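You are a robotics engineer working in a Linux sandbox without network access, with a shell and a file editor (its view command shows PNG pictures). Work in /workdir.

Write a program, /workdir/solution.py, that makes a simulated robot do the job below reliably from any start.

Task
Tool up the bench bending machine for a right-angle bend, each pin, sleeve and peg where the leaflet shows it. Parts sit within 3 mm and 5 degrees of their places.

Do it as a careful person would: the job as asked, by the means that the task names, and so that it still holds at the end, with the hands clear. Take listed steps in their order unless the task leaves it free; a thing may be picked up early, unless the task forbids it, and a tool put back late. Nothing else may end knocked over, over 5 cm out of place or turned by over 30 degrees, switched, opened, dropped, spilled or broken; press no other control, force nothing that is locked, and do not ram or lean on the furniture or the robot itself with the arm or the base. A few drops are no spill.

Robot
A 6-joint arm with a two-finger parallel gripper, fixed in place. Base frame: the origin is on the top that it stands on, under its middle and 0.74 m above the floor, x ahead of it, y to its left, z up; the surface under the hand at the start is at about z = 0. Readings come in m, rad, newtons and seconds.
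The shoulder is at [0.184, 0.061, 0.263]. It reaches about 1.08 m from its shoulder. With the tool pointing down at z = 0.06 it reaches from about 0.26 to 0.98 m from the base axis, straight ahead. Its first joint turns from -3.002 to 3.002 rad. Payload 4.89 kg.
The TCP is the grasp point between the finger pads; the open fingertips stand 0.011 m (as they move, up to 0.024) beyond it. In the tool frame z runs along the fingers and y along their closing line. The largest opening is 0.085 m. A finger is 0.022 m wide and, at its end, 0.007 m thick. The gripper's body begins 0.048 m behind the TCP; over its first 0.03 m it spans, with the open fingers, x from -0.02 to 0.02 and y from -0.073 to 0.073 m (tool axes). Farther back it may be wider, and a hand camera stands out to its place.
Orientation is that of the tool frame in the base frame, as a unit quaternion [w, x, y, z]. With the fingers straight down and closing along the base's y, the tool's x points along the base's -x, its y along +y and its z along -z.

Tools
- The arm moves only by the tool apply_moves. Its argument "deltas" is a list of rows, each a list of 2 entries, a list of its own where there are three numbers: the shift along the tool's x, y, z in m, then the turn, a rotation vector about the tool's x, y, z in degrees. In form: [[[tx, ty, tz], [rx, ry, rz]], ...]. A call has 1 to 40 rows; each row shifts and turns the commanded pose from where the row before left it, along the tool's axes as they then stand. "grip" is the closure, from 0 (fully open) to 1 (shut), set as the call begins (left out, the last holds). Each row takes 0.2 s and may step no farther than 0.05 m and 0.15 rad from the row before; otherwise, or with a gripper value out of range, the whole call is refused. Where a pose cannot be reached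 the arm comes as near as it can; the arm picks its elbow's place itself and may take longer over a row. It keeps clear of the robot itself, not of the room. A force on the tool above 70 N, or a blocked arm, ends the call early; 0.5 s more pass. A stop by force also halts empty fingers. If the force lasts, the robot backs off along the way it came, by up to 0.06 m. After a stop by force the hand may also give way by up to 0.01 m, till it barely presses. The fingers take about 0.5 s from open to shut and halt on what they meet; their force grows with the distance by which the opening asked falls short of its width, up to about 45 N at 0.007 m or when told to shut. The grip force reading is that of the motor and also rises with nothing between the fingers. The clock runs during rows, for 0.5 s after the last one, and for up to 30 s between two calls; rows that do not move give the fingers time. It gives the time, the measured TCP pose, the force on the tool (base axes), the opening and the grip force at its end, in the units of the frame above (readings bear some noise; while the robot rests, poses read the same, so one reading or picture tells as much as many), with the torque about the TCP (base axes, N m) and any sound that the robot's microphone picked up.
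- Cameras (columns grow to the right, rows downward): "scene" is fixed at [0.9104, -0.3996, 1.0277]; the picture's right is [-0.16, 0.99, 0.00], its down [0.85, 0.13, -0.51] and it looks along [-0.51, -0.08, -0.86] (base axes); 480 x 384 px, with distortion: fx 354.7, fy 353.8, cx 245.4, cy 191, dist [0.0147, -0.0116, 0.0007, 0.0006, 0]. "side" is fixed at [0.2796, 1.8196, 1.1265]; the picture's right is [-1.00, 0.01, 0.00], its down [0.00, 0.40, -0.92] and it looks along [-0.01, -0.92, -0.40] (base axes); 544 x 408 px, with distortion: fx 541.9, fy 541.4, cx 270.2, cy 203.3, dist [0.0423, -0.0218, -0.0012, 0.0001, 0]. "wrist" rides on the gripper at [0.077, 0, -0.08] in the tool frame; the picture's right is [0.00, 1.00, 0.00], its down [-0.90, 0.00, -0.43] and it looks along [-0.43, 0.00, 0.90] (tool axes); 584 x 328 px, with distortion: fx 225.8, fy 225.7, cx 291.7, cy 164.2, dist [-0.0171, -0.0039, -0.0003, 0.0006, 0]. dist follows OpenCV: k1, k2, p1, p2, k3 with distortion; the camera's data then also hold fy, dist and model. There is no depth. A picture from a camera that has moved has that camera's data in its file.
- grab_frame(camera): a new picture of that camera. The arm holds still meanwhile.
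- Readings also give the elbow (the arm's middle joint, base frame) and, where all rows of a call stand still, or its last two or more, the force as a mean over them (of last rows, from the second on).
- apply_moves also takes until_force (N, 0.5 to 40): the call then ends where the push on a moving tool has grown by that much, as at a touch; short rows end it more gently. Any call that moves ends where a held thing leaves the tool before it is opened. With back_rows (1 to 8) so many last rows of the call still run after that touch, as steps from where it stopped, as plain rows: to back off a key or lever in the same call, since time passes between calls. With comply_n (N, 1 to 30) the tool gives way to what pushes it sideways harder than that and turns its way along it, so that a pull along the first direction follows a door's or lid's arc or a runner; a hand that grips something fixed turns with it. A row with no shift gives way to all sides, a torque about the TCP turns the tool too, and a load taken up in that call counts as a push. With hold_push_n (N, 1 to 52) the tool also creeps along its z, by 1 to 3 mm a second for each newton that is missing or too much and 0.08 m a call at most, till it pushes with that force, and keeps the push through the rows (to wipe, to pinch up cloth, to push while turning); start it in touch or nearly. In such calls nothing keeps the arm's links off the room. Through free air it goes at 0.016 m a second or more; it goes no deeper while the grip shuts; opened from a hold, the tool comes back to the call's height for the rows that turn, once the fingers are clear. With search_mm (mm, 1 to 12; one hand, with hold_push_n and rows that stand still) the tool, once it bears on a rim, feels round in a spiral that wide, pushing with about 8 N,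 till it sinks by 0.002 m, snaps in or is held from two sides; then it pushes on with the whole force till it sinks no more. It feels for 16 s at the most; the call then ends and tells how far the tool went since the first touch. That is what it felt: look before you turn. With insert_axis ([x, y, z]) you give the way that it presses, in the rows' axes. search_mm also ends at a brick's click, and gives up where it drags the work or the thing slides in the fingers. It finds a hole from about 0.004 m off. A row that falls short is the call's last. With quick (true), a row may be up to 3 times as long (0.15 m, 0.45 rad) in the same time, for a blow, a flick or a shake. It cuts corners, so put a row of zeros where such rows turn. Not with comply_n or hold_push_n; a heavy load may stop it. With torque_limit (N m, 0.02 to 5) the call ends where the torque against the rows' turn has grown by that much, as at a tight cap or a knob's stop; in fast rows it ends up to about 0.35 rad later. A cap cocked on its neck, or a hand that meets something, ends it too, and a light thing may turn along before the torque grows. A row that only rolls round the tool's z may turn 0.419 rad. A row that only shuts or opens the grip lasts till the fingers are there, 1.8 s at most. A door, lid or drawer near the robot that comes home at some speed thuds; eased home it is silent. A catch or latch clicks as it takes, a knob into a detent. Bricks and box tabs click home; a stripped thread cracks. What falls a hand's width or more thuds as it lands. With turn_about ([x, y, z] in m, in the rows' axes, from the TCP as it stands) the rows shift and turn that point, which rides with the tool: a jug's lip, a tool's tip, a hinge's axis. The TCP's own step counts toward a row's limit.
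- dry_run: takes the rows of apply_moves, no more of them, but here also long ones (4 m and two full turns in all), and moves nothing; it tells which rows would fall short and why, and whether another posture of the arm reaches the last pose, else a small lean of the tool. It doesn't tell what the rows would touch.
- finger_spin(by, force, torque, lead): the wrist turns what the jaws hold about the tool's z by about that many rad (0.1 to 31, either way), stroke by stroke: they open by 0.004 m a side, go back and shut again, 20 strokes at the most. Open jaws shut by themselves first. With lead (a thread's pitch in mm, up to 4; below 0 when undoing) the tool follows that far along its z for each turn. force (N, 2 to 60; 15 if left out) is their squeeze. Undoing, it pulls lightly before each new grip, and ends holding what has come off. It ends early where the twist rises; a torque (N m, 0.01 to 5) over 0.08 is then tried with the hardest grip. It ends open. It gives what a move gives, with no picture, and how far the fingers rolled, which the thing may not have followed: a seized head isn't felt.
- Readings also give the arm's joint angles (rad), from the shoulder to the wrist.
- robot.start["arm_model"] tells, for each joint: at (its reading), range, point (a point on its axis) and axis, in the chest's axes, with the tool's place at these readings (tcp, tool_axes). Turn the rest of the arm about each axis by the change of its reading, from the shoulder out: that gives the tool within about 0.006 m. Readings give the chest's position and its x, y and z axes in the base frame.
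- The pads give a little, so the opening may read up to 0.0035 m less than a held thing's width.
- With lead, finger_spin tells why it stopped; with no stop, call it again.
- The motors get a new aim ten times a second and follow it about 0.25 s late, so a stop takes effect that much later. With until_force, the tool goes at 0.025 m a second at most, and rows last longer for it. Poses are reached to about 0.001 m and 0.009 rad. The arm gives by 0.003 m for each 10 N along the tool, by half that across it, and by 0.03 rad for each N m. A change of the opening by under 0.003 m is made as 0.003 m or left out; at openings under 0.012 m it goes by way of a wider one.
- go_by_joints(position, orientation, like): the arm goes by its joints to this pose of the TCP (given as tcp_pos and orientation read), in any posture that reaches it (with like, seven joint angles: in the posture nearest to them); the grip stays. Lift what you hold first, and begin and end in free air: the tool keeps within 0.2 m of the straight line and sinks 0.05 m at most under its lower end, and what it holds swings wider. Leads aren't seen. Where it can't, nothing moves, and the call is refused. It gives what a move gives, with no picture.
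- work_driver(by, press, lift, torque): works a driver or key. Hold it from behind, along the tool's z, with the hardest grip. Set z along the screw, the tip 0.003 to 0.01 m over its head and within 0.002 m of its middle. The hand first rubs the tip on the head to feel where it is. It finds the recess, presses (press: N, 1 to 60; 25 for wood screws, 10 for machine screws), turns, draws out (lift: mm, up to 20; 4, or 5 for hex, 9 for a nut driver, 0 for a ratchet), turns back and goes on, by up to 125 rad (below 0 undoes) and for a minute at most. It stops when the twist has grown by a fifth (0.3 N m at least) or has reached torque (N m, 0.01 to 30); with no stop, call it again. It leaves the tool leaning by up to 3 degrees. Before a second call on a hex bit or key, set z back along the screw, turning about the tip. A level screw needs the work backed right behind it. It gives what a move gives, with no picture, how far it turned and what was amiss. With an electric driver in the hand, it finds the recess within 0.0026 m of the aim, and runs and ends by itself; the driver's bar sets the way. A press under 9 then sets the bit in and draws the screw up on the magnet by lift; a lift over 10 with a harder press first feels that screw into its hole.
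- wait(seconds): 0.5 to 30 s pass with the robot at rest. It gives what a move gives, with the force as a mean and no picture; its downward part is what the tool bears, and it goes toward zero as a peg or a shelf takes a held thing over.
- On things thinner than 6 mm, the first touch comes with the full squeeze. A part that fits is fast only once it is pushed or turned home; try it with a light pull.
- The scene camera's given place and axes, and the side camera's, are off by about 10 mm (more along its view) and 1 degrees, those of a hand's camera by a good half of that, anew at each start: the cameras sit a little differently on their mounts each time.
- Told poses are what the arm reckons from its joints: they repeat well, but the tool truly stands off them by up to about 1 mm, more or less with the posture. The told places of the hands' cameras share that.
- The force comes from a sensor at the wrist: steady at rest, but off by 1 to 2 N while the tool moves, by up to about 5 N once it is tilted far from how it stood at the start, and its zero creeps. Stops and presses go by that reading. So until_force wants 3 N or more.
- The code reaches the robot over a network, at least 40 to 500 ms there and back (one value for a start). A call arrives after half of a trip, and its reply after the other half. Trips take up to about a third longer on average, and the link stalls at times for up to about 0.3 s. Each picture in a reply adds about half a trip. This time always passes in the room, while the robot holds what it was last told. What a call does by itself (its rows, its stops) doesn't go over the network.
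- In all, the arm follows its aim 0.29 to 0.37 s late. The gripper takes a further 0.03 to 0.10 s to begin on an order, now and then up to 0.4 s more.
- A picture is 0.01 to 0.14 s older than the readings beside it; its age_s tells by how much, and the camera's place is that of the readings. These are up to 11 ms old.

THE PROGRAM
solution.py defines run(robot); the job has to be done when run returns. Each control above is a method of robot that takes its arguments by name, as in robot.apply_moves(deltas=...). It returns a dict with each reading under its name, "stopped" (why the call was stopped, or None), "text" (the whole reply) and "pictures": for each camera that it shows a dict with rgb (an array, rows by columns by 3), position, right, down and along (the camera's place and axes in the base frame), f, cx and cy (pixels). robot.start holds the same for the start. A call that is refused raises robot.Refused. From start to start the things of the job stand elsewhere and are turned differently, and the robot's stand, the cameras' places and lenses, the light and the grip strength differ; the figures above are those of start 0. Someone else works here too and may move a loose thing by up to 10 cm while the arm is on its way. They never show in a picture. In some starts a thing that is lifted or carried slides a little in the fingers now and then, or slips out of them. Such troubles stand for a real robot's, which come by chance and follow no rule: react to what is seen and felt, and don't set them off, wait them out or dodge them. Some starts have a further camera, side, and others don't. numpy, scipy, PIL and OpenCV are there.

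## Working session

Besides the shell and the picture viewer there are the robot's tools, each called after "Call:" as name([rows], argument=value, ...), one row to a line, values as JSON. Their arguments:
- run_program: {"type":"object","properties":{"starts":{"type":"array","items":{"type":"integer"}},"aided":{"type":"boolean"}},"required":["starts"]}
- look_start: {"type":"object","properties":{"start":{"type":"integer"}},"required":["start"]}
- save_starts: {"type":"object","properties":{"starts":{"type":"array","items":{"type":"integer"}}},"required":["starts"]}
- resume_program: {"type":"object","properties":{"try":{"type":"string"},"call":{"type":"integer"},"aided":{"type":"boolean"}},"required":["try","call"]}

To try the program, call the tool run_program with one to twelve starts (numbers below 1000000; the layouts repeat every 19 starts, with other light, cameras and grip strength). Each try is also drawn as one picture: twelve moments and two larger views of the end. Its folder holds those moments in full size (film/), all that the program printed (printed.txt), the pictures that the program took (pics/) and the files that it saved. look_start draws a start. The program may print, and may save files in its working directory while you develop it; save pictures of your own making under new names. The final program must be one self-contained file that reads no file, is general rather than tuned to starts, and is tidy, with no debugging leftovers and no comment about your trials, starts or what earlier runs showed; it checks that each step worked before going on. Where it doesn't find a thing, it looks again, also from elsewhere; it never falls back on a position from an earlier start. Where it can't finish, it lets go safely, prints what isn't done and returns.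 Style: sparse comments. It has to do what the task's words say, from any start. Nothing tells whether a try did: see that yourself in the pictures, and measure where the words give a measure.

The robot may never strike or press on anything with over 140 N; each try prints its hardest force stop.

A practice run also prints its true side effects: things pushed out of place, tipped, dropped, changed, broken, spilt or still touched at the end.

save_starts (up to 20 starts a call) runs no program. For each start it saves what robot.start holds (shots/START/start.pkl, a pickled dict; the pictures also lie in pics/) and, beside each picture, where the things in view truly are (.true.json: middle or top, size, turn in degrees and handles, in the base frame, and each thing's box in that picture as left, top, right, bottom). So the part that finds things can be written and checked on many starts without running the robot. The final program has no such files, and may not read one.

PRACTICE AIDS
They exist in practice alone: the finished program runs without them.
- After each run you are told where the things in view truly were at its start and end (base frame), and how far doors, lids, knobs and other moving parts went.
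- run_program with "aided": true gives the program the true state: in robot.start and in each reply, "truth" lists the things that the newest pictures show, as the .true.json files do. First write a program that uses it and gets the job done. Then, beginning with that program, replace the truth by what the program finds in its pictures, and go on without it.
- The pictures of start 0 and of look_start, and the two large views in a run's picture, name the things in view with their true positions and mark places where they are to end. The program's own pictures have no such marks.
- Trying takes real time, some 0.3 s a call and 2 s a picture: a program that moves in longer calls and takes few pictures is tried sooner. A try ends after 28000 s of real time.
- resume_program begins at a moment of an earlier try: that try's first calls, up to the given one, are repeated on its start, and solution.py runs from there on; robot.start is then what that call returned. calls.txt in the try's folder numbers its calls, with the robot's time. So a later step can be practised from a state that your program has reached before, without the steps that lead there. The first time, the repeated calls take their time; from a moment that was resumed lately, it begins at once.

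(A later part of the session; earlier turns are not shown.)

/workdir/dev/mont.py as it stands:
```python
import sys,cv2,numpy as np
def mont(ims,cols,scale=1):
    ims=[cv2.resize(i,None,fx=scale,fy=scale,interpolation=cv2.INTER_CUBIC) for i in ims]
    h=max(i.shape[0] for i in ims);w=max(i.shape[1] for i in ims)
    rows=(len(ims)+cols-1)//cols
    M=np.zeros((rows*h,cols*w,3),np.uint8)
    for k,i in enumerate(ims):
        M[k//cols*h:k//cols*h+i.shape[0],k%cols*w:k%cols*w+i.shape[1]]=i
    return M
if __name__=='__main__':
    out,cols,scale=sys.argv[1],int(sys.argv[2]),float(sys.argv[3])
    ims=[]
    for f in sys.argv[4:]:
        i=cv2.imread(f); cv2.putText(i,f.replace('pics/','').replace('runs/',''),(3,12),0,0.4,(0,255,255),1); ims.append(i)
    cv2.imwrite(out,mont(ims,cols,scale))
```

View /workdir/tmp/a.png

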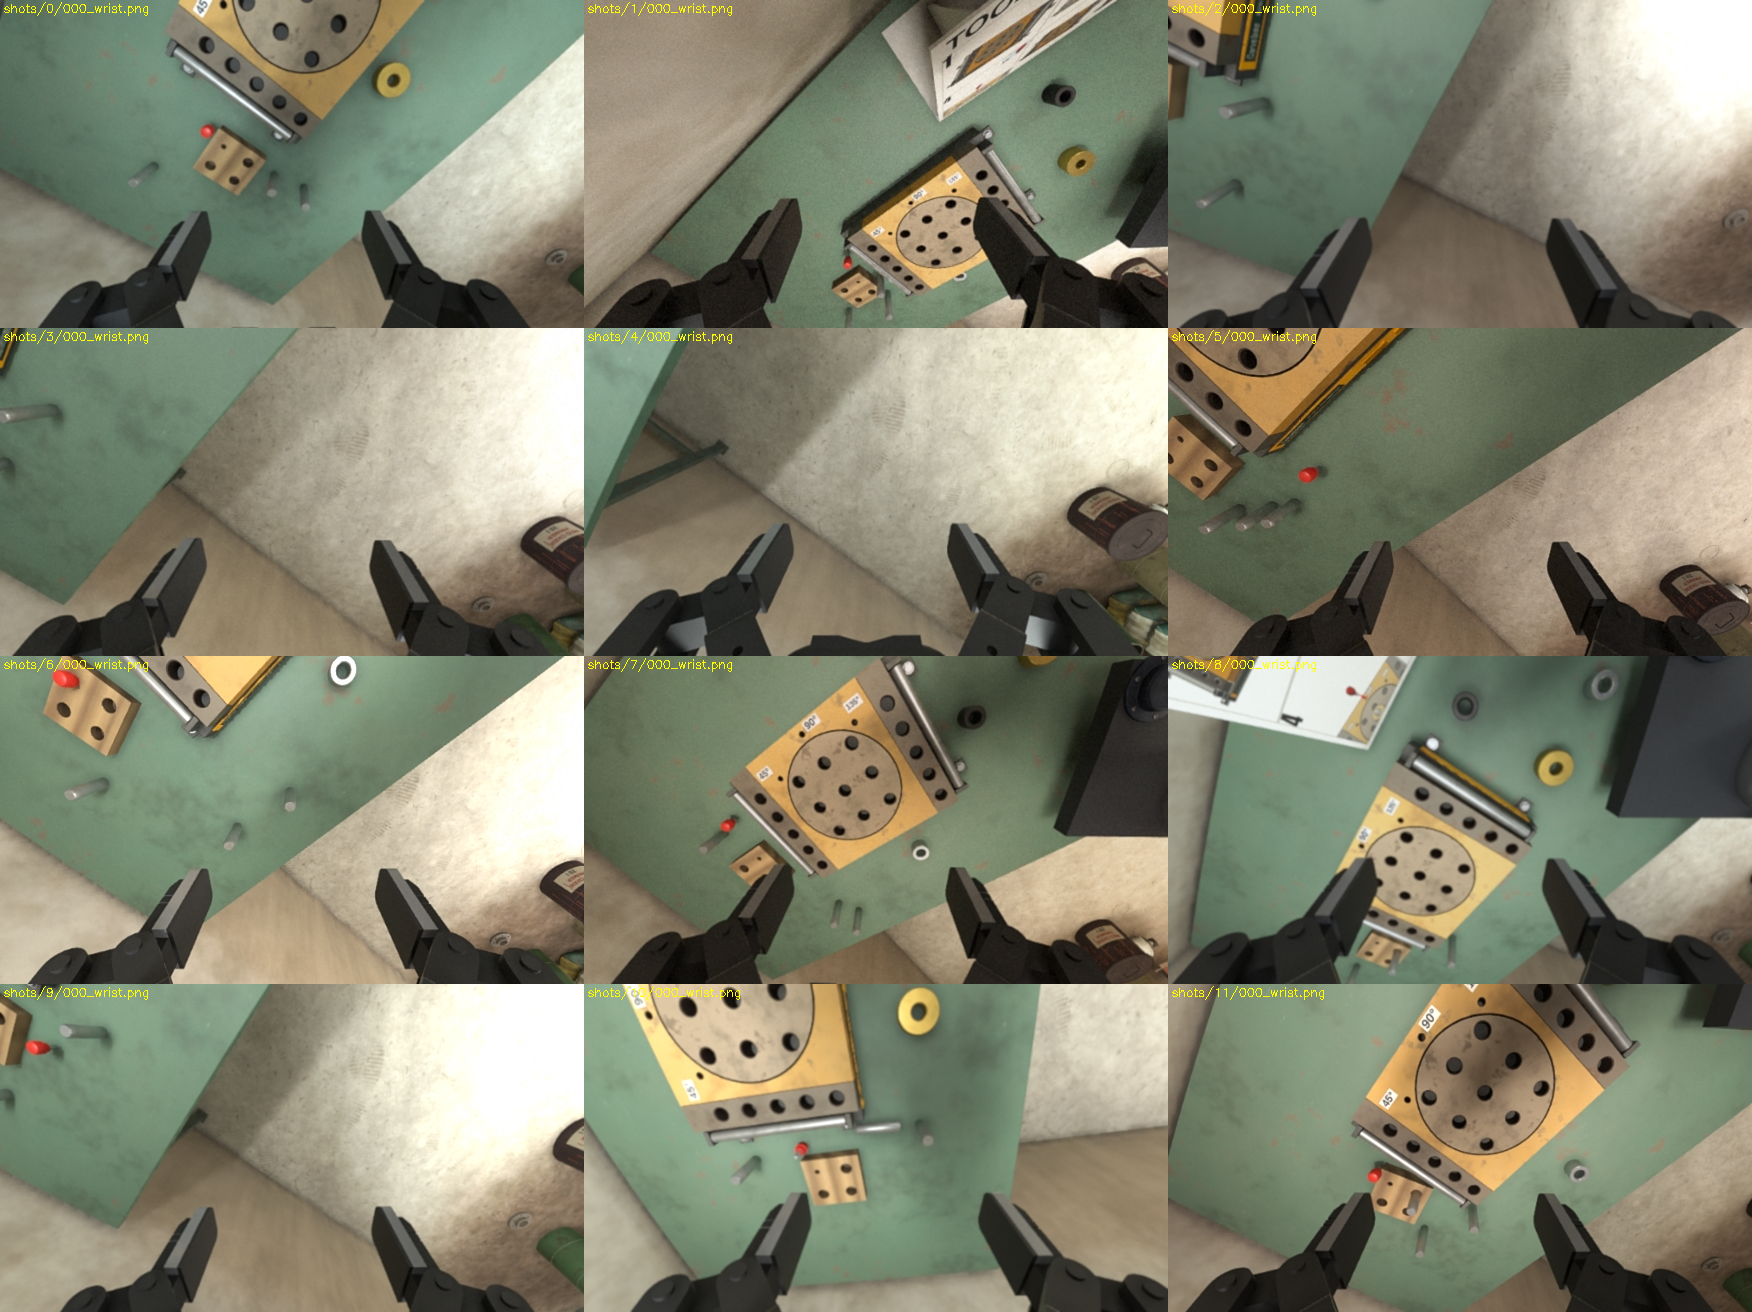

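View /workdir/tmp/b.png

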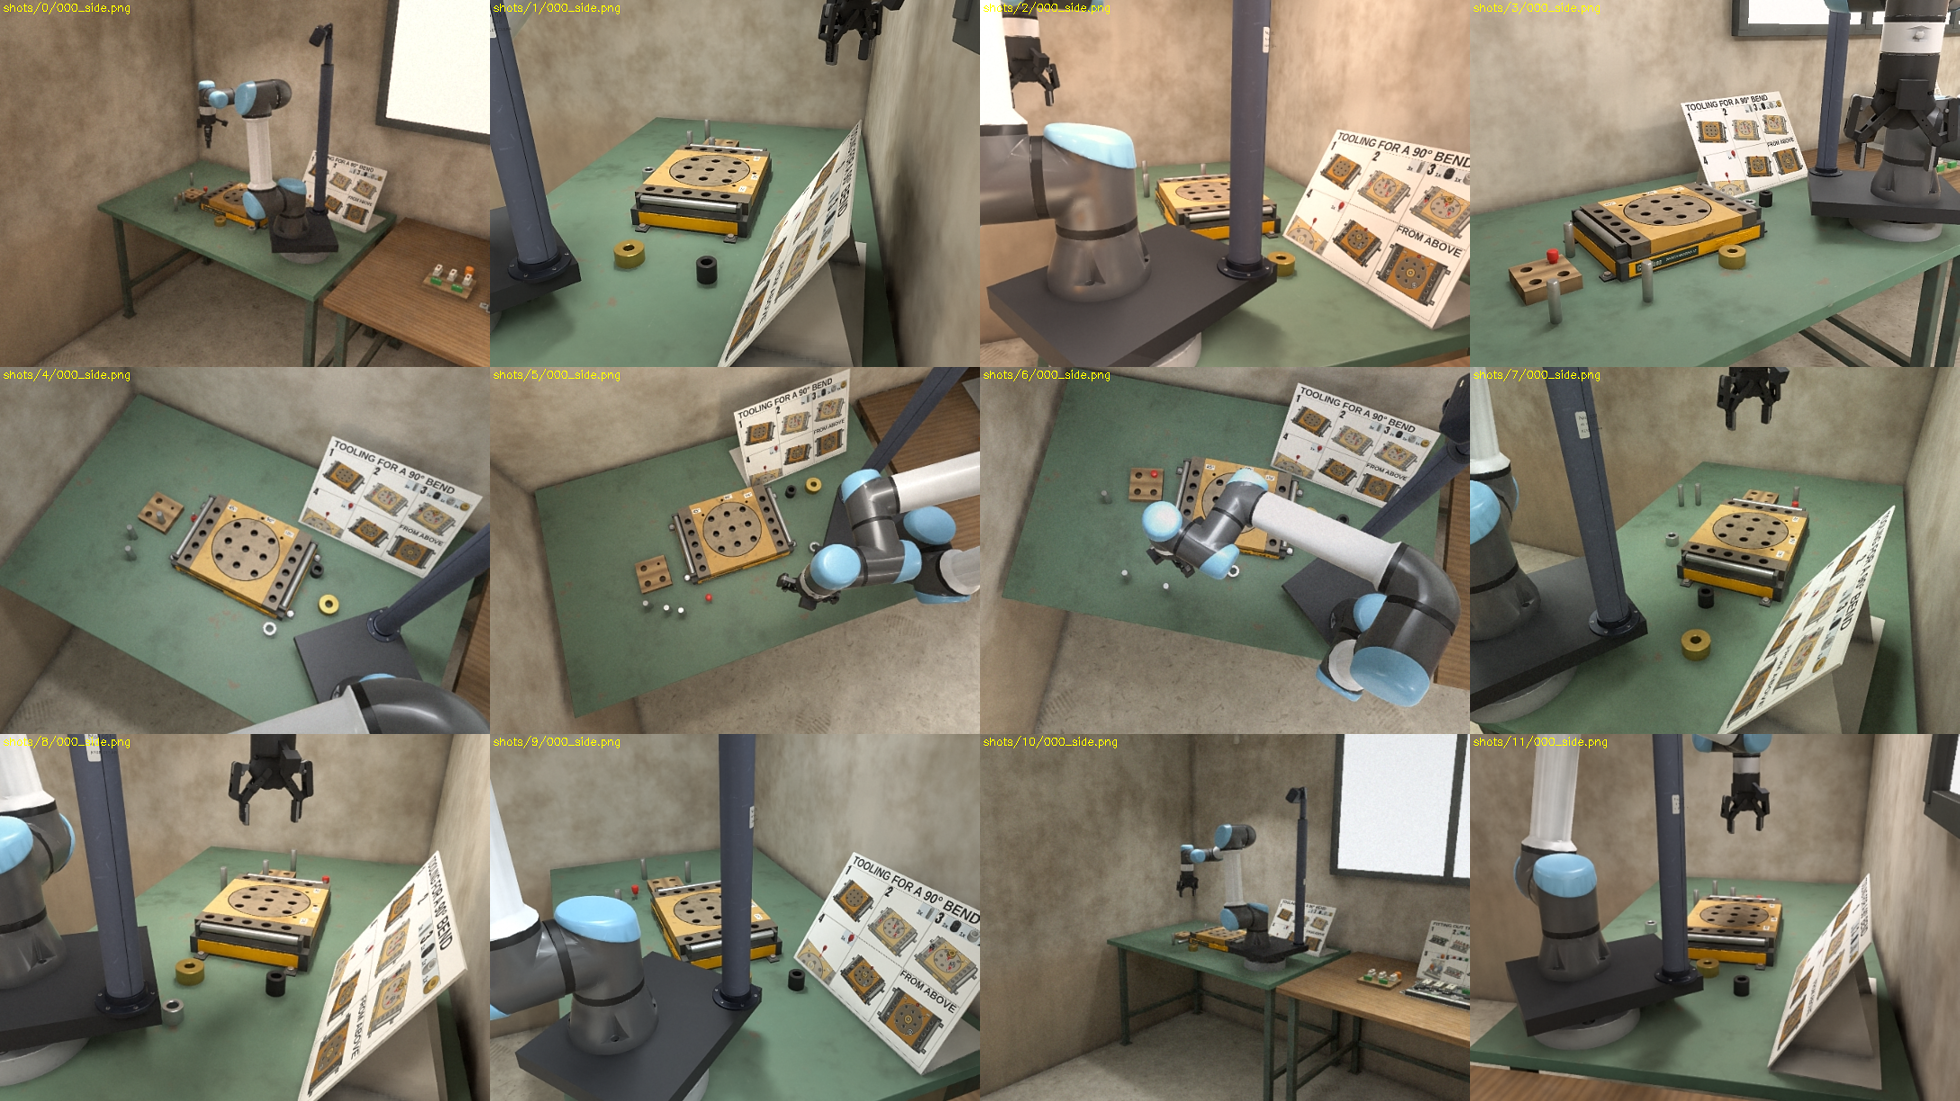

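```bash
cd /workdir; cat > dev/base.py <<'E'
import numpy as np, cv2, pickle
from scipy.spatial.transform import Rotation as Rot

def q2R(q):
    return Rot.from_quat([q[1], q[2], q[3], q[0]]).as_matrix()
def R2q(R):
    x, y, z, w = Rot.from_matrix(R).as_quat()
    return [float(w), float(x), float(y), float(z)]
def unit(v):
    v = np.asarray(v, float); return v / np.linalg.norm(v)
def down(yaw, tilt=0.0):
    R = np.array([[-1., 0, 0], [0, 1, 0], [0, 0, -1]])
    return Rot.from_euler('z', yaw).as_matrix() @ R @ Rot.from_euler('y', -tilt).as_matrix()
class Arm:
    def __init__(s, robot):
        s.r = robot; s.take(robot.start); s.cp, s.cR = s.p.copy(), s.R.copy(); s.n=0
    def take(s, o):
        s.o = o; s.p = np.array(o['tcp_pos'], float); s.R = q2R(o['orientation']); return o
    def rows(s, p, R, step=0.045, turn=0.13):
        p0, R0 = s.cp, s.cR
        rv = Rot.from_matrix(R0.T @ R).as_rotvec()
        n = max(1, int(np.ceil(max(np.linalg.norm(p - p0) / step, np.linalg.norm(rv) / turn))))
        out = []
        for i in range(n):
            Ri = R0 @ Rot.from_rotvec(rv * i / n).as_matrix()
            out.append([(Ri.T @ (p - p0) / n).tolist(), np.degrees(rv / n).tolist()])
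        return out
    def move(s, p, R=None, step=0.045, turn=0.13, **kw):
        p = np.array(p, float); R = s.cR if R is None else R
        rows = s.rows(p, R, step, turn)
        for i in range(0, len(rows), 40):
            o = s.take(s.r.apply_moves(deltas=rows[i:i + 40], **kw))
        s.cp, s.cR = p, R
        print('move', np.round(p, 4), 'err', np.round((s.p - p) * 1000, 1), np.round(np.degrees(Rot.from_matrix(s.R @ R.T).as_rotvec()), 2), o['stopped'], o['contact_force'], o['joint angles'], list(o.get('pictures', {})))
        return o
    def snap(s, name, cam='wrist'):
        o = s.r.grab_frame(camera=cam)
        pickle.dump(o, open(name + '.pkl', 'wb'))
        return o
E
cat > dev/x1.py <<'E'
def run(robot):
    a = Arm(robot)
    print(robot.start.get('truth'))
    print([m for m in dir(robot) if not m.startswith('_')])
    c = np.array([-0.304, -0.528, 0.133]); yaw = np.radians(127)
    ex = np.array([np.cos(yaw), np.sin(yaw), 0]); ey = np.array([-np.sin(yaw), np.cos(yaw), 0])
    lean = np.radians(27)
    n = -ey * np.cos(lean) + np.array([0, 0, np.sin(lean)]); up = ey * np.sin(lean) + np.array([0, 0, np.cos(lean)])
    c = c - ey * 0.03
    h = np.arctan2(ey[1], ey[0])
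    o = a.move([0.0, -0.55, 0.36], down(0))
    print(o['text'])
    a.move([0.0, -0.55, 0.36], down(-1.5))
    if h > 0: h -= 2 * np.pi
    a.move([0.0, -0.55, 0.36], down(h))
    R = down(h, np.radians(30))
    print(R)
    k = 0
    for d, du, dv in [(0.3, 0, 0), (0.19, -0.1, 0.07), (0.19, 0.0, 0.07), (0.19, 0.1, 0.07), (0.19, 0.1, -0.03), (0.19, 0., -0.03), (0.19, -0.1, -0.03)]:
        cam = c + n * d + ex * du + up * dv
        a.move(cam - R @ np.array([0.077, 0, -0.08]), R)
        o = a.snap('leaf%d' % k); k += 1
    print(o['text'])
E
cat dev/base.py dev/x1.py > solution.py
python3 - <<'E'
import sys; sys.path.insert(0,'/workdir/dev')
from base import *
R=down(0,np.radians(30)); print(R.round(2), R@np.array([-0.43,0,0.9]), down(0)@np.array([-0.43,0,0.9]))
E
```

```text
[[-0.87  0.    0.5 ]
 [ 0.    1.    0.  ]
 [-0.5   0.   -0.87]] [ 0.82239092  0.         -0.56442286] [ 0.43  0.   -0.9 ]
```

Call:
run_program(starts=[1], aided=true)

```text
start 1: the program ran to its end; ended at 22 s after 17 calls; force stops 2, the hardest at 145 N; side effects: none; picture: runs/003_start1/film.png
truly, at the start (base frame, m): hardened pin middle [0.414, -0.727, 0.039], turned 96.0 degrees; large former middle [-0.018, -0.334, 0.015], turned -59.0 degrees; hardened pin middle [0.322, -0.75, 0.039], turned 150.0 degrees; bright roller middle [0.316, -0.536, 0.015], turned 34.0 degrees; hardened pin middle [0.495, -0.844, 0.039], turned -157.0 degrees; stop sleeve middle [-0.155, -0.424, 0.019], turned 118.0 degrees; angle peg middle [0.25, -0.833, 0.024], turned 131.0 degrees; leaflet middle [-0.304, -0.528, 0.133], turned 127.0 degrees
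truly, at the end (base frame, m): hardened pin middle [0.414, -0.727, 0.039], turned 96.0 degrees; large former middle [-0.018, -0.334, 0.015], turned -59.0 degrees; hardened pin middle [0.322, -0.75, 0.039], turned 150.0 degrees; bright roller middle [0.316, -0.536, 0.015], turned 34.0 degrees; hardened pin middle [0.495, -0.844, 0.039], turned -157.0 degrees; stop sleeve middle [-0.155, -0.424, 0.019], turned 118.0 degrees; angle peg middle [0.25, -0.833, 0.024], turned 131.0 degrees; leaflet middle [-0.304, -0.528, 0.133], turned 127.0 degrees
ve [ 0.   -0.55  0.36] err [-134.6 -193.7    5.1] [0. 0. 0.] None [0.0, -0.3, 0.0] [-2.002, 0.674, 0.0, 0.867, 1.541, 1.571, -2.002] []
time_s: 1.0
tcp_pos: [-0.1346, -0.7437, 0.3651]
orientation: [0.0, 0.0, 1.0, 0.0]
contact_force: [0.0, -0.3, 0.0]
wrist_torque: [0.05, -0.01, -0.01]
opening: 0.0852
grasp_force: 0.0
joint angles: [-2.002, 0.674, 0.0, 0.867, 1.541, 1.571, -2.002]
elbow: [-0.0441, -0.2441, 0.5951]
out of reach, approached as far as the arm can: row 1 (row 1: the arm would meet the robot's body; short by 0.021 m and 0.0 rad)
joints allow a turn about the tool's z of: [5.061, -1.047]
chest position: [-0.0001, 0.0002, 0.263]
chest axes: [[1.0, 0.0, 0.0], [0.0, 1.0, 0.0], [0.0, 0.0, 1.0]]
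move [ 0.   -0.55  0.36] err [-134.7 -193.7    4.9] [-0.01  0.16  0.16] None [0.0, -0.1, 0.3] [-2.002, 0.674, 0.0, 0.867, 1.541, 1.573, -0.504] []
move [ 0.   -0.55  0.36] err [-134.7 -193.7    4.8] [ 0.07  0.15 -0.02] None [-0.2, -0.2, 0.2] [-2.002, 0.675, 0.0, 0.864, 1.538, 1.574, 0.494] []
[[ 0.69163864  0.60181502 -0.39931776]
 [ 0.5211871  -0.79863551 -0.30090751]
 [-0.5         0.         -0.8660254 ]]
move [-0.1518 -0.4133  0.2384] err [  17.1 -330.4  126.4] [ 18.31 -23.86   0.13] None [0.0, -0.1, 0.3] [-2.002, 0.675, 0.0, 0.864, 1.538, 1.574, 0.492] []
move [-0.1952 -0.5713  0.2508] err [  46.7 -284.4   88.4] [ 13.13 -23.03  -1.88] stopped in row 4: the force on the tool passed its limit at 145 N (the readings are from after the stop); the commanded pose is now the measured one [23.8, 41.4, -0.1] [-1.965, 1.077, 0.0, 0.215, 1.374, 1.564, 0.578] []
move [-0.2554 -0.4914  0.2508] err [  42.6 -270.7   79.2] [ 16.9  -23.92  -0.54] None [0.1, -0.6, 0.3] [-2.082, 0.791, 0.0, 0.759, 1.566, 1.564, 0.428] []
move [-0.3156 -0.4115  0.2508] err [  99.2 -345.5   79.2] [ 16.97 -23.91  -0.71] None [0.4, -0.6, 0.0] [-2.089, 0.78, 0.0, 0.777, 1.573, 1.566, 0.421] []
move [-0.2793 -0.3842  0.1617] err [  62.9 -372.9  168.2] [ 17.   -23.89  -0.57] None [0.4, -0.3, -0.1] [-2.089, 0.78, 0.0, 0.777, 1.573, 1.566, 0.421] []
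move [-0.2192 -0.4641  0.1617] err [  60.3 -373.3  169.5] [ 16.79 -23.73  -0.7 ] None [1.8, 4.1, -1.1] [-1.983, 1.065, 0.0, 0.243, 1.326, 1.569, 0.529] []
move [-0.159  -0.5439  0.1617] err [   3.4 -304.5  190. ] [ 12.08 -21.09  -0.68] stopped in row 2: the force on the tool passed its limit at 144 N (the readings are from after the stop); the commanded pose is now the measured one [3.7, 5.7, 10.2] [-1.97, 1.002, 0.0, 0.344, 1.456, 1.583, 0.548] []
taken
```

View /workdir/runs/003_start1/film.png

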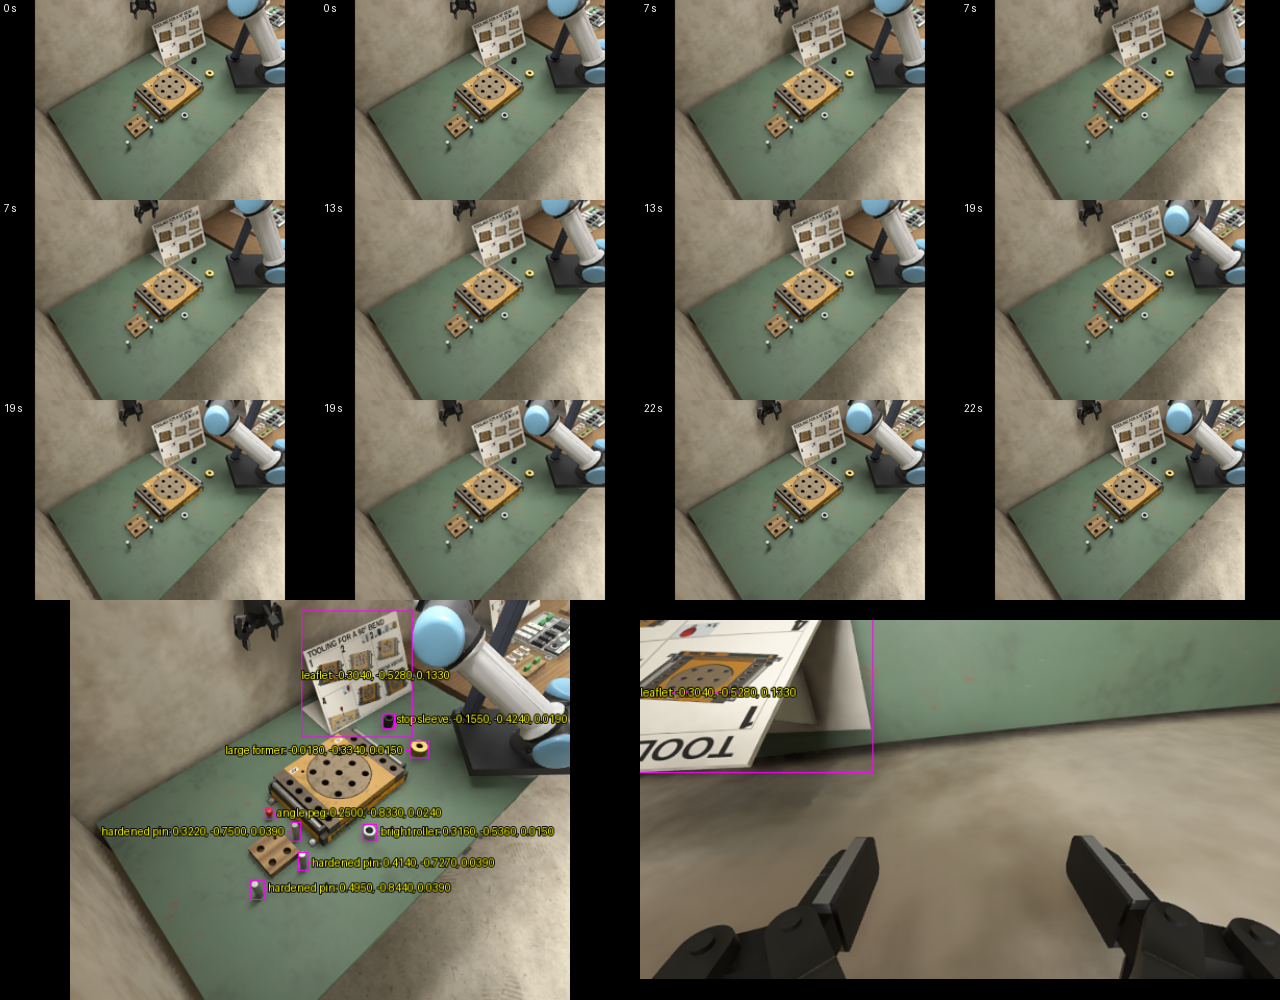

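```bash
cd /workdir; ls runs/003_start1 runs/003_start1/*/ | head -70; head -c 2500 runs/003_start1/printed.txt | tail -c 900; cat runs/003_start1/calls.txt | cut -c1-200 | head; python3 - <<'E'
import pickle,numpy as np
for s in (0,1,4,12):
    d=pickle.load(open(f'shots/{s}/start.pkl','rb'))
    print(d['arm_model'])
E
```

```text
runs/003_start1:
calls.txt
film
film.png
leaf0.pkl
leaf1.pkl
leaf2.pkl
leaf3.pkl
leaf4.pkl
leaf5.pkl
leaf6.pkl
pics
printed.txt
solution.py

runs/003_start1/film/:
00_0s.png
01_0s.png
02_7s.png
03_7s.png
04_7s.png
05_13s.png
06_13s.png
07_19s.png
08_19s.png
09_19s.png
10_22s.png
11_22s.png

runs/003_start1/pics/:
000_scene.json
000_scene.png
000_side.json
000_side.png
000_wrist.json
000_wrist.png
006_wrist.json
006_wrist.png
008_wrist.json
008_wrist.png
011_wrist.json
011_wrist.png
013_wrist.json
013_wrist.png
015_wrist.json
015_wrist.png
018_wrist.json
018_wrist.png
020_wrist.json
020_wrist.png
 far as the arm can: row 1 (row 1: the arm would meet the robot's body; short by 0.021 m and 0.0 rad)
joints allow a turn about the tool's z of: [5.061, -1.047]
chest position: [-0.0001, 0.0002, 0.263]
chest axes: [[1.0, 0.0, 0.0], [0.0, 1.0, 0.0], [0.0, 0.0, 1.0]]
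move [ 0.   -0.55  0.36] err [-134.7 -193.7    4.9] [-0.01  0.16  0.16] None [0.0, -0.1, 0.3] [-2.002, 0.674, 0.0, 0.867, 1.541, 1.573, -0.504] []
move [ 0.   -0.55  0.36] err [-134.7 -193.7    4.8] [ 0.07  0.15 -0.02] None [-0.2, -0.2, 0.2] [-2.002, 0.675, 0.0, 0.864, 1.538, 1.574, 0.494] []
[[ 0.69163864  0.60181502 -0.39931776]
 [ 0.5211871  -0.79863551 -0.30090751]
 [-0.5         0.         -0.8660254 ]]
move [-0.1518 -0.4133  0.2384] err [  17.1 -330.4  126.4] [ 18.31 -23.86   0.13] None [0.0, -0.1, 0.3] [-2.002, 0.675, 0.0, 0.864, 1.538, 1.574, 0.492] []
move [-0.1952 -0.5713  0.2508] err [  46.7 -284.4   88.4] [ 13.13 -1 1.0 s apply_moves
2 4.4 s apply_moves
3 7.0 s apply_moves
4 8.1 s apply_moves
5 8.5 s grab_frame
6 10.6 s apply_moves
7 11.0 s grab_frame
8 12.8 s apply_moves
9 13.2 s grab_frame
10 14.6 s apply_moves
{'at': [-1.1102, 0.15307, 0.0, 1.64986, 1.8017, 1.57045, -1.11073], 'range': [[-2.96706, 2.96706], [-1.65806, 1.95477], [0.0, 0.0], [0.03491, 2.86234], [-1.15192, 4.76475], [-2.96706, 2.96706], [-3.05433, 3.05433]], 'point': [[0.06, 0.0, 0.0], [0.1836, 0.0613, 0.0], [0.1836, 0.0613, 0.0], [0.0951, -0.0549, 0.4201], [0.2646, -0.3967, 0.3299], [0.3784, -0.3402, 0.3299], [0.4228, -0.4297, 0.2298]], 'axis': [[0.0, 0.0, 1.0], [0.8958, 0.4444, 0.0], [0.0, 0.0, 0.0], [0.8958, 0.4444, 0.0], [-0.8958, -0.4444, 0.0], [-0.4444, 0.8958, 0.0012], [-0.0002, 0.0012, -1.0]], 'slides': [False, False, False, False, False, False, False], 'tcp': [0.4228, -0.4295, 0.0877], 'tool_axes': [[-1.0, -0.0005, 0.0002], [-0.0005, 1.0, 0.0012], [-0.0002, 0.0012, -1.0]]}
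{'at': [-2.00695, 0.74176, 0.0, 0.74892, 1.49086, 1.5708, -2.00713], 'range': [[-2.96706, 2.96706], [-1.65806, 1.95477], [0.0, 0.0], [0.03491, 2.86234], [-1.15192, 4.76475], [-2.96706, 2.96706], [-3.05433, 3.05433]], 'point': [[0.06, 0.0, 0.0], [0.1851, -0.0583, 0.0], [0.1851, -0.0583, 0.0], [-0.055, -0.2632, 0.3134], [-0.2201, -0.6173, 0.3448], [-0.1049, -0.671, 0.3448], [-0.1472, -0.7616, 0.2448]], 'axis': [[0.0, 0.0, 1.0], [0.9064, -0.4225, 0.0], [0.0, 0.0, 0.0], [0.9064, -0.4225, 0.0], [-0.9064, 0.4225, 0.0], [0.4225, 0.9064, -0.0003], [-0.0001, -0.0002, -1.0]], 'slides': [False, False, False, False, False, False, False], 'tcp': [-0.1472, -0.7617, 0.1028], 'tool_axes': [[-1.0, -0.0001, 0.0001], [-0.0001, 1.0, -0.0002], [-0.0001, -0.0002, -1.0]]}
{'at': [-0.02531, 0.17802, 0.0, 1.6146, 1.79385, 1.57045, -0.02566], 'range': [[-2.96706, 2.96706], [-1.65806, 1.95477], [0.0, 0.0], [0.03491, 2.86234], [-1.15192, 4.76475], [-2.96706, 2.96706], [-3.05433, 3.05433]], 'point': [[0.06, 0.0, 0.0], [0.0635, 0.138, 0.0], [0.0635, 0.138, 0.0], [0.1354, 0.0051, 0.4183], [0.5177, -0.0046, 0.3321], [0.5209, 0.1224, 0.3321], [0.621, 0.1199, 0.2323]], 'axis': [[0.0, 0.0, 1.0], [0.0253, 0.9997, 0.0], [0.0, 0.0, 0.0], [0.0253, 0.9997, 0.0], [-0.0253, -0.9997, 0.0], [-0.9997, 0.0253, -0.0014], [0.0014, 0.0003, -1.0]], 'slides': [False, False, False, False, False, False, False], 'tcp': [0.6212, 0.1199, 0.0902], 'tool_axes': [[-1.0, -0.0003, -0.0014], [-0.0003, 1.0, 0.0003], [0.0014, 0.0003, -1.0]]}
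{'at': [1.0074, -0.14067, 0.0, 2.01184, 1.8696, 1.57027, 1.00723], 'range': [[-2.96706, 2.96706], [-1.65806, 1.95477], [0.0, 0.0], [0.03491, 2.86234], [-1.15192, 4.76475], [-2.96706, 2.96706], [-3.05433, 3.05433]], 'point': [[0.06, 0.0, 0.0], [-0.0567, 0.0737, 0.0], [-0.0567, 0.0737, 0.0], [0.0223, -0.0466, 0.4208], [0.2222, 0.2699, 0.3048], [0.1148, 0.3378, 0.3048], [0.1681, 0.4222, 0.2047]], 'axis': [[0.0, 0.0, 1.0], [-0.8455, 0.534, 0.0], [0.0, 0.0, 0.0], [-0.8455, 0.534, 0.0], [0.8455, -0.534, 0.0], [-0.534, -0.8455, 0.0015], [-0.0013, -0.001, -1.0]], 'slides': [False, False, False, False, False, False, False], 'tcp': [0.1679, 0.4221, 0.0626], 'tool_axes': [[-1.0, -0.0002, 0.0013], [-0.0002, 1.0, -0.001], [-0.0013, -0.001, -1.0]]}
```

```bash
cd /workdir; cat > dev/cam.py <<'E'
import numpy as np, cv2, pickle, json
class Cam:
    def __init__(s, d):
        s.rgb = np.asarray(d['rgb']); s.h, s.w = s.rgb.shape[:2]
        s.p = np.array(d['position'], float)
        U, _, V = np.linalg.svd(np.array([d['right'], d['down'], d['along']], float).T); s.R = U @ V
        s.K = np.array([[d['f'], 0, d['cx']], [0, d.get('fy', d['f']), d['cy']], [0, 0, 1.]])
        s.d = np.array(d.get('dist', [0] * 5), float)
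    def project(s, P):
        q = (np.asarray(P, float) - s.p) @ s.R
        z = np.maximum(q[..., 2], 1e-6)
        x, y = q[..., 0] / z, q[..., 1] / z
        r2 = np.minimum(x * x + y * y, 4.0); k1, k2, p1, p2, k3 = s.d
        g = 1 + r2 * (k1 + r2 * (k2 + r2 * k3))
        u = x * g + 2 * p1 * x * y + p2 * (r2 + 2 * x * x); v = y * g + p1 * (r2 + 2 * y * y) + 2 * p2 * x * y
        return np.stack([s.K[0, 0] * u + s.K[0, 2], s.K[1, 1] * v + s.K[1, 2]], -1)
    def ray(s, uv):
        n = cv2.undistortPoints(np.asarray(uv, float).reshape(-1, 1, 2), s.K, s.d).reshape(-1, 2)
        r = np.c_[n, np.ones(len(n))] @ s.R.T
        return r / np.linalg.norm(r, axis=1, keepdims=True)
    def on(s, uv, z):
        r = s.ray(uv); return s.p + r * ((z - s.p[2]) / r[:, 2])[:, None]
    def warp(s, o, ex, ey, nx, ny):
        i, j = np.meshgrid(np.arange(nx), np.arange(ny))
        uv = s.project(np.asarray(o) + i[..., None] * np.asarray(ex) + j[..., None] * np.asarray(ey)).astype(np.float32)
        return cv2.remap(s.rgb, uv[..., 0], uv[..., 1], cv2.INTER_CUBIC)
def tri(cams, uvs):
    A = np.zeros((3, 3)); b = np.zeros(3)
    for c, uv in zip(cams, uvs):
        r = c.ray([uv])[0]; M = np.eye(3) - np.outer(r, r); A += M; b += M @ c.p
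    return np.linalg.solve(A, b)
def start(s):
    d = pickle.load(open(f'/workdir/shots/{s}/start.pkl', 'rb')); return d, {k: Cam(v) for k, v in d['pictures'].items()}
def truth(s):
    T = {}
    import glob
    for f in glob.glob(f'/workdir/shots/{s}/pics/*.true.json'):
        for t in json.load(open(f))['things']: T[(t['name'], tuple(t['centre']))] = t
    return list(T.values())
def save(n, rgb): cv2.imwrite(n, np.ascontiguousarray(rgb[..., ::-1]))
E
python3 - <<'E'
import sys; sys.path.insert(0,'dev')
from cam import *
from mont import mont
d,c=start(1); print(tri([c['scene'],c['side']],[(390,107),(47/0.9,266/0.9)]))
d,c=start(8); print(tri([c['scene'],c['side']],[(418,108),(127/0.9,(1003-734)/0.9)]))
d,c=start(4); print(tri([c['scene'],c['side']],[(274,718-384),(385/0.9,(624-367)/0.9)]))
d,c=start(9); print(tri([c['scene'],c['side']],[(862-480,909-768),((738-490)/0.9,(1000-734)/0.9)]))
ims=[]
for s in range(19):
    d,c=start(s)
    px=0.004
    im=c['scene'].warp([-0.6,0.8,0.0],[px,0,0],[0,-px,0],400,450).copy()
    for t in truth(s):
        x,y,_=t['centre']; cv2.circle(im,(int((x+0.6)/px),int((0.8-y)/px)),3,(255,0,255),1)
    cv2.drawMarker(im,(int(0.66/px),int(0.8/px)),(255,255,0))
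    x,y,_=d['tcp_pos'];cv2.drawMarker(im,(int((x+0.6)/px),int((0.8-y)/px)),(0,255,255))
    cv2.putText(im,str(s),(3,20),0,0.7,(255,255,0),2)
    ims.append(im)
save('tmp/a.png',mont(ims,5))
E
```

```text
[-0.10472752 -0.1388997   0.11723247]
[-0.11152388 -0.17377497  0.10669229]
[-0.08667172 -0.17685936  0.09748905]
[-0.07772867 -0.18563697  0.09604244]
```

View /workdir/tmp/a.png

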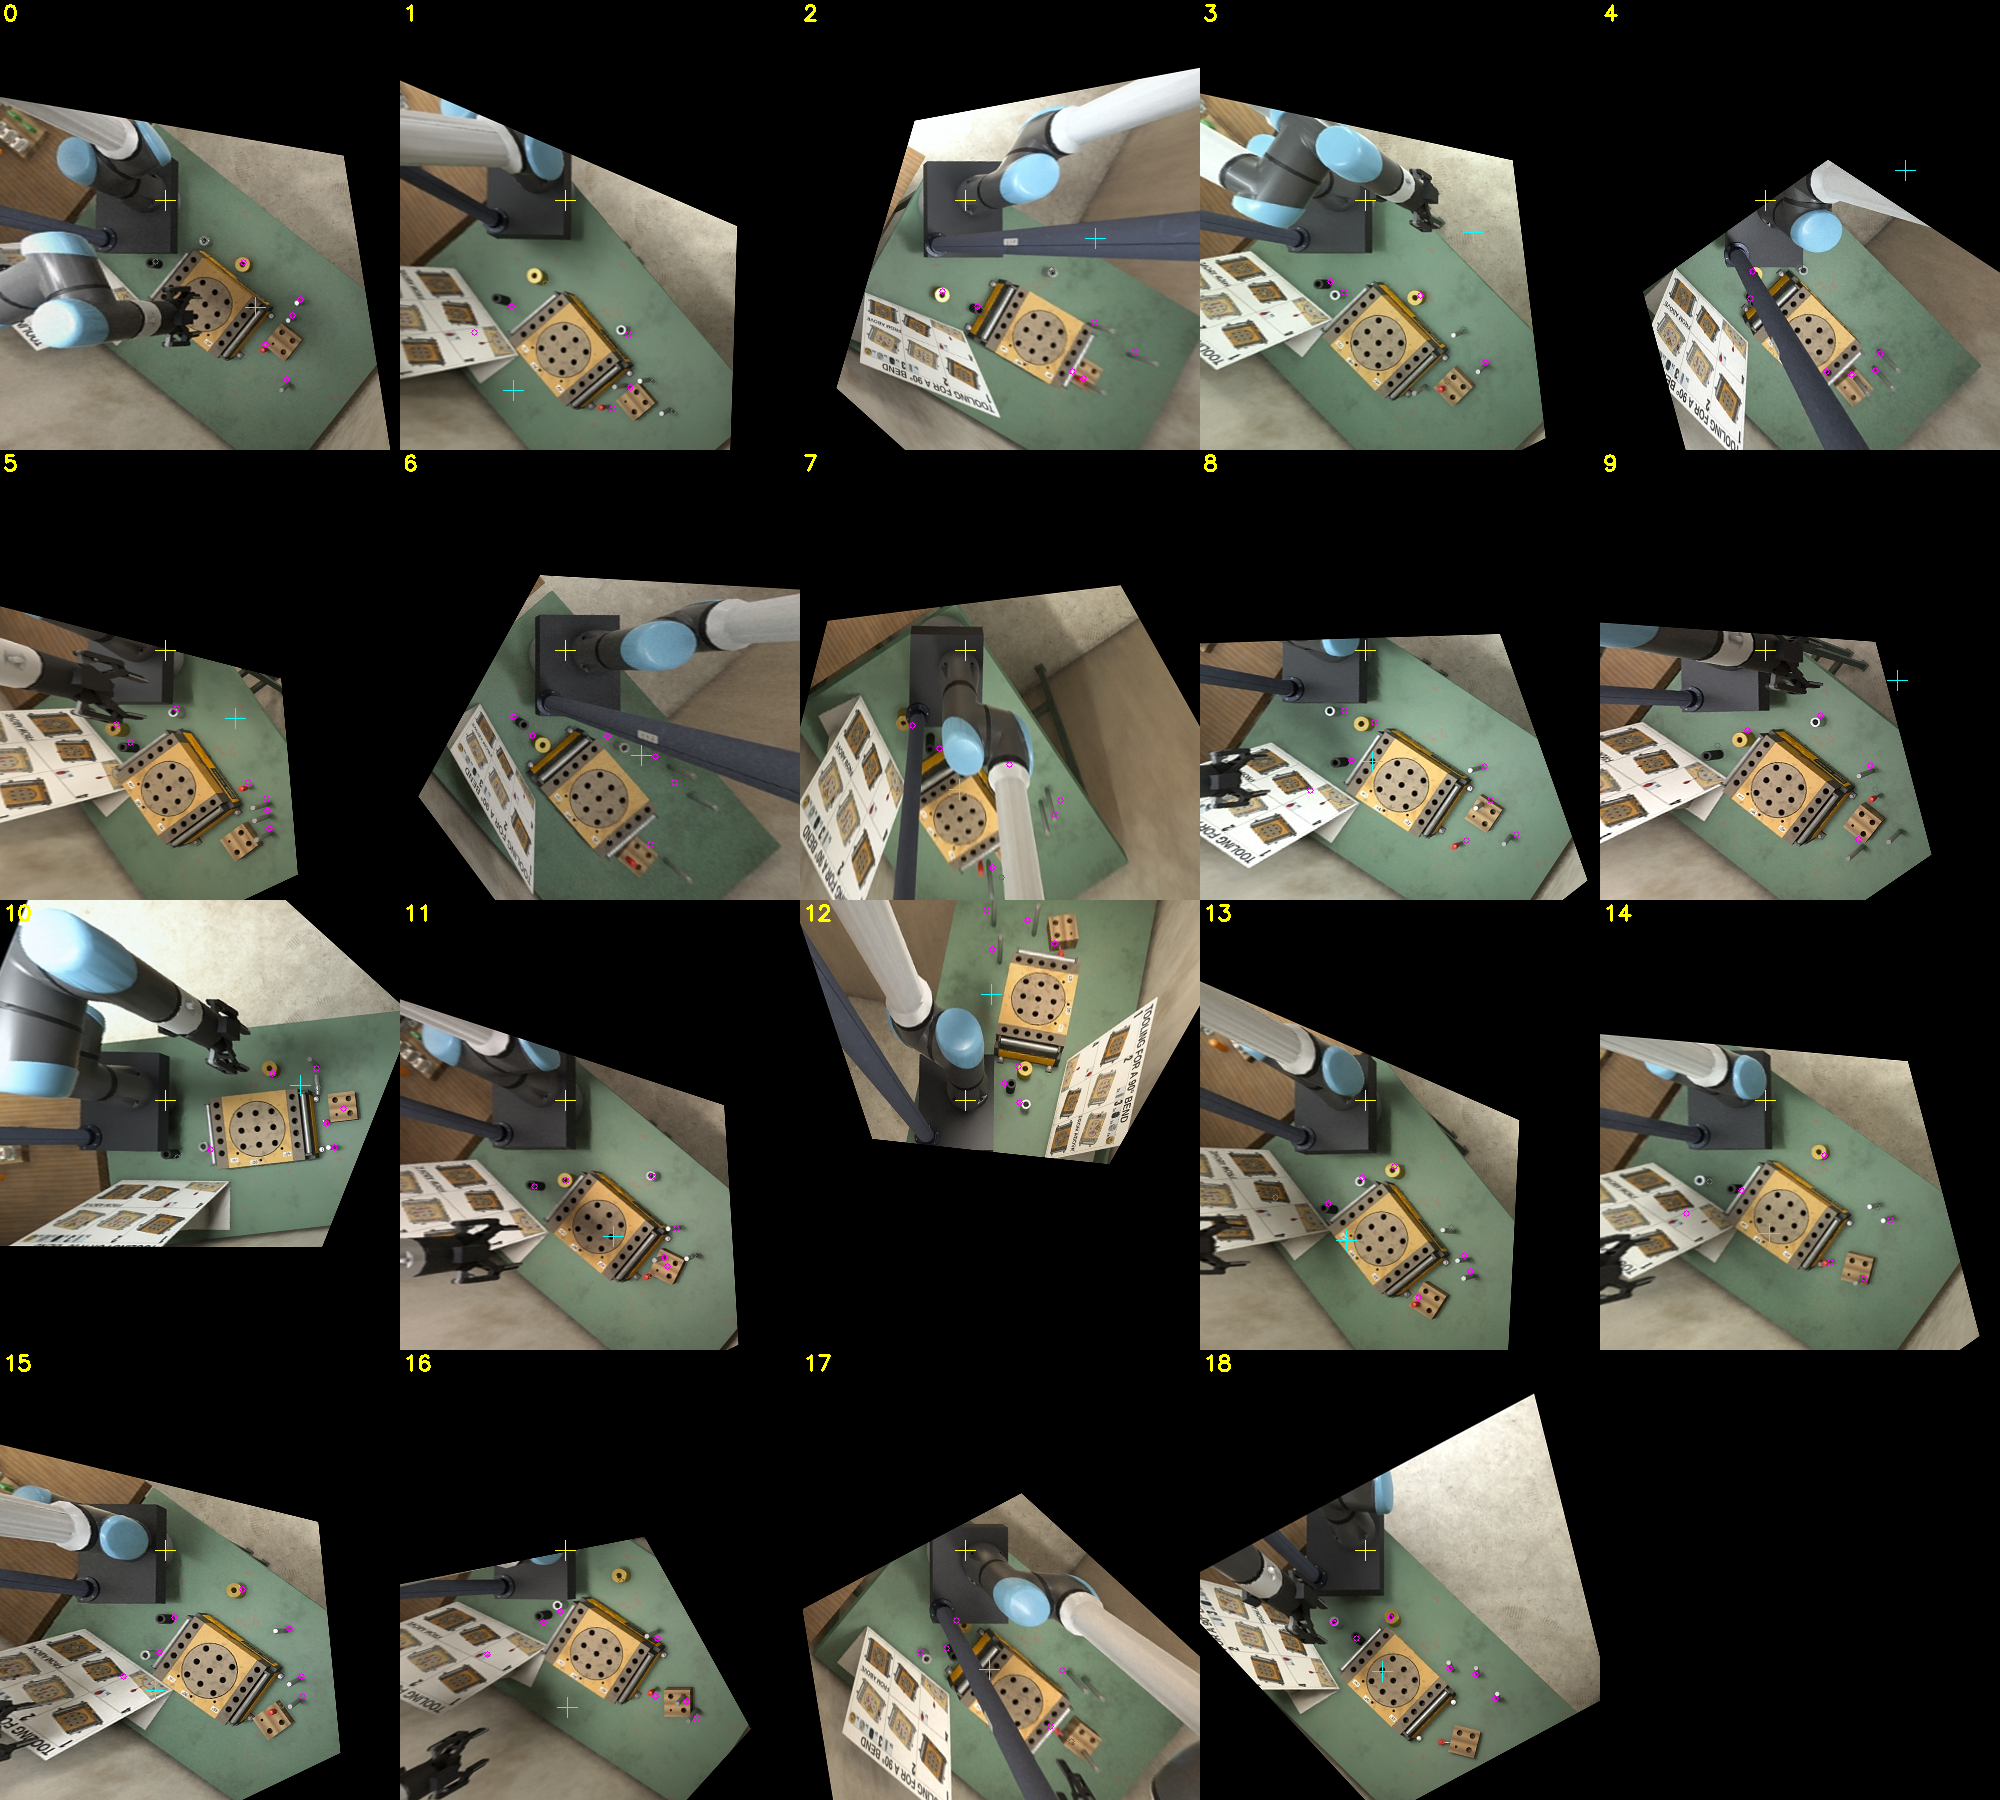

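```bash
cd /workdir; python3 - <<'E'
s=open('dev/base.py').read()
a=s.index("    def move(s"); b=s.index("    def snap")
s=s[:a]+'''    def move(s, p, R=None, step=0.035, turn=0.12, **kw):
        p = np.array(p, float); R = s.cR if R is None else R
        rows = s.rows(p, R, step, turn)
        for i in range(0, len(rows), 40):
            o = s.take(s.r.apply_moves(deltas=rows[i:i + 40], **kw))
            if o['stopped'] or 'out of reach' in o['text']:
                print(o['text']); s.cp, s.cR = s.p.copy(), s.R.copy(); return None
        s.cp, s.cR = p, R
        print('move', np.round(p, 4), 'err', np.round((s.p - p) * 1000, 1), np.round(np.degrees(Rot.from_matrix(s.R @ R.T).as_rotvec()), 2), o['contact_force'], o['joint angles'])
        return o
    def dry(s, p, R):
        return s.r.dry_run(deltas=s.rows(np.array(p, float), R))
'''+s[b:]
open('dev/base.py','w').write(s)
E
cat > dev/x1.py <<'E'
def run(robot):
    a = Arm(robot)
    a.move([0.35, 0.3, 0.40], down(0))
    a.move([0.38, 0.1, 0.40], down(-0.3))
    o = a.snap('over')
    L = [t for t in o['truth'] if t['name'] == 'leaflet'] if isinstance(o['truth'], list) else [t for t in o['truth']['things'] if t['name'] == 'leaflet']
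    print(o['truth'])
    c = np.array(L[0]['centre']); yaw = np.radians(L[0]['yaw'])
    ex = np.array([np.cos(yaw), np.sin(yaw), 0]); ey = np.array([-np.sin(yaw), np.cos(yaw), 0])
    lean = np.radians(27)
    n = -ey * np.cos(lean) + np.array([0, 0, np.sin(lean)]); up = ey * np.sin(lean) + np.array([0, 0, np.cos(lean)])
    c = c - ey * 0.03
    h = np.arctan2(ey[1], ey[0])
    R = down(h, np.radians(25))
    k = 0
    for d, du, dv in [(0.25, 0, 0.05), (0.17, -0.12, 0.07), (0.17, 0.0, 0.07), (0.17, 0.12, 0.07), (0.17, 0.12, -0.01), (0.17, 0., -0.01), (0.17, -0.12, -0.01)]:
        cam = c + n * d + ex * du + up * dv
        p = cam - R @ np.array([0.077, 0, -0.08])
        r = a.dry(p, R); print(r)
        a.move(p, R)
        o = a.snap('leaf%d' % k); k += 1
E
cat dev/base.py dev/x1.py > solution.py
```

```text
(no output)
```

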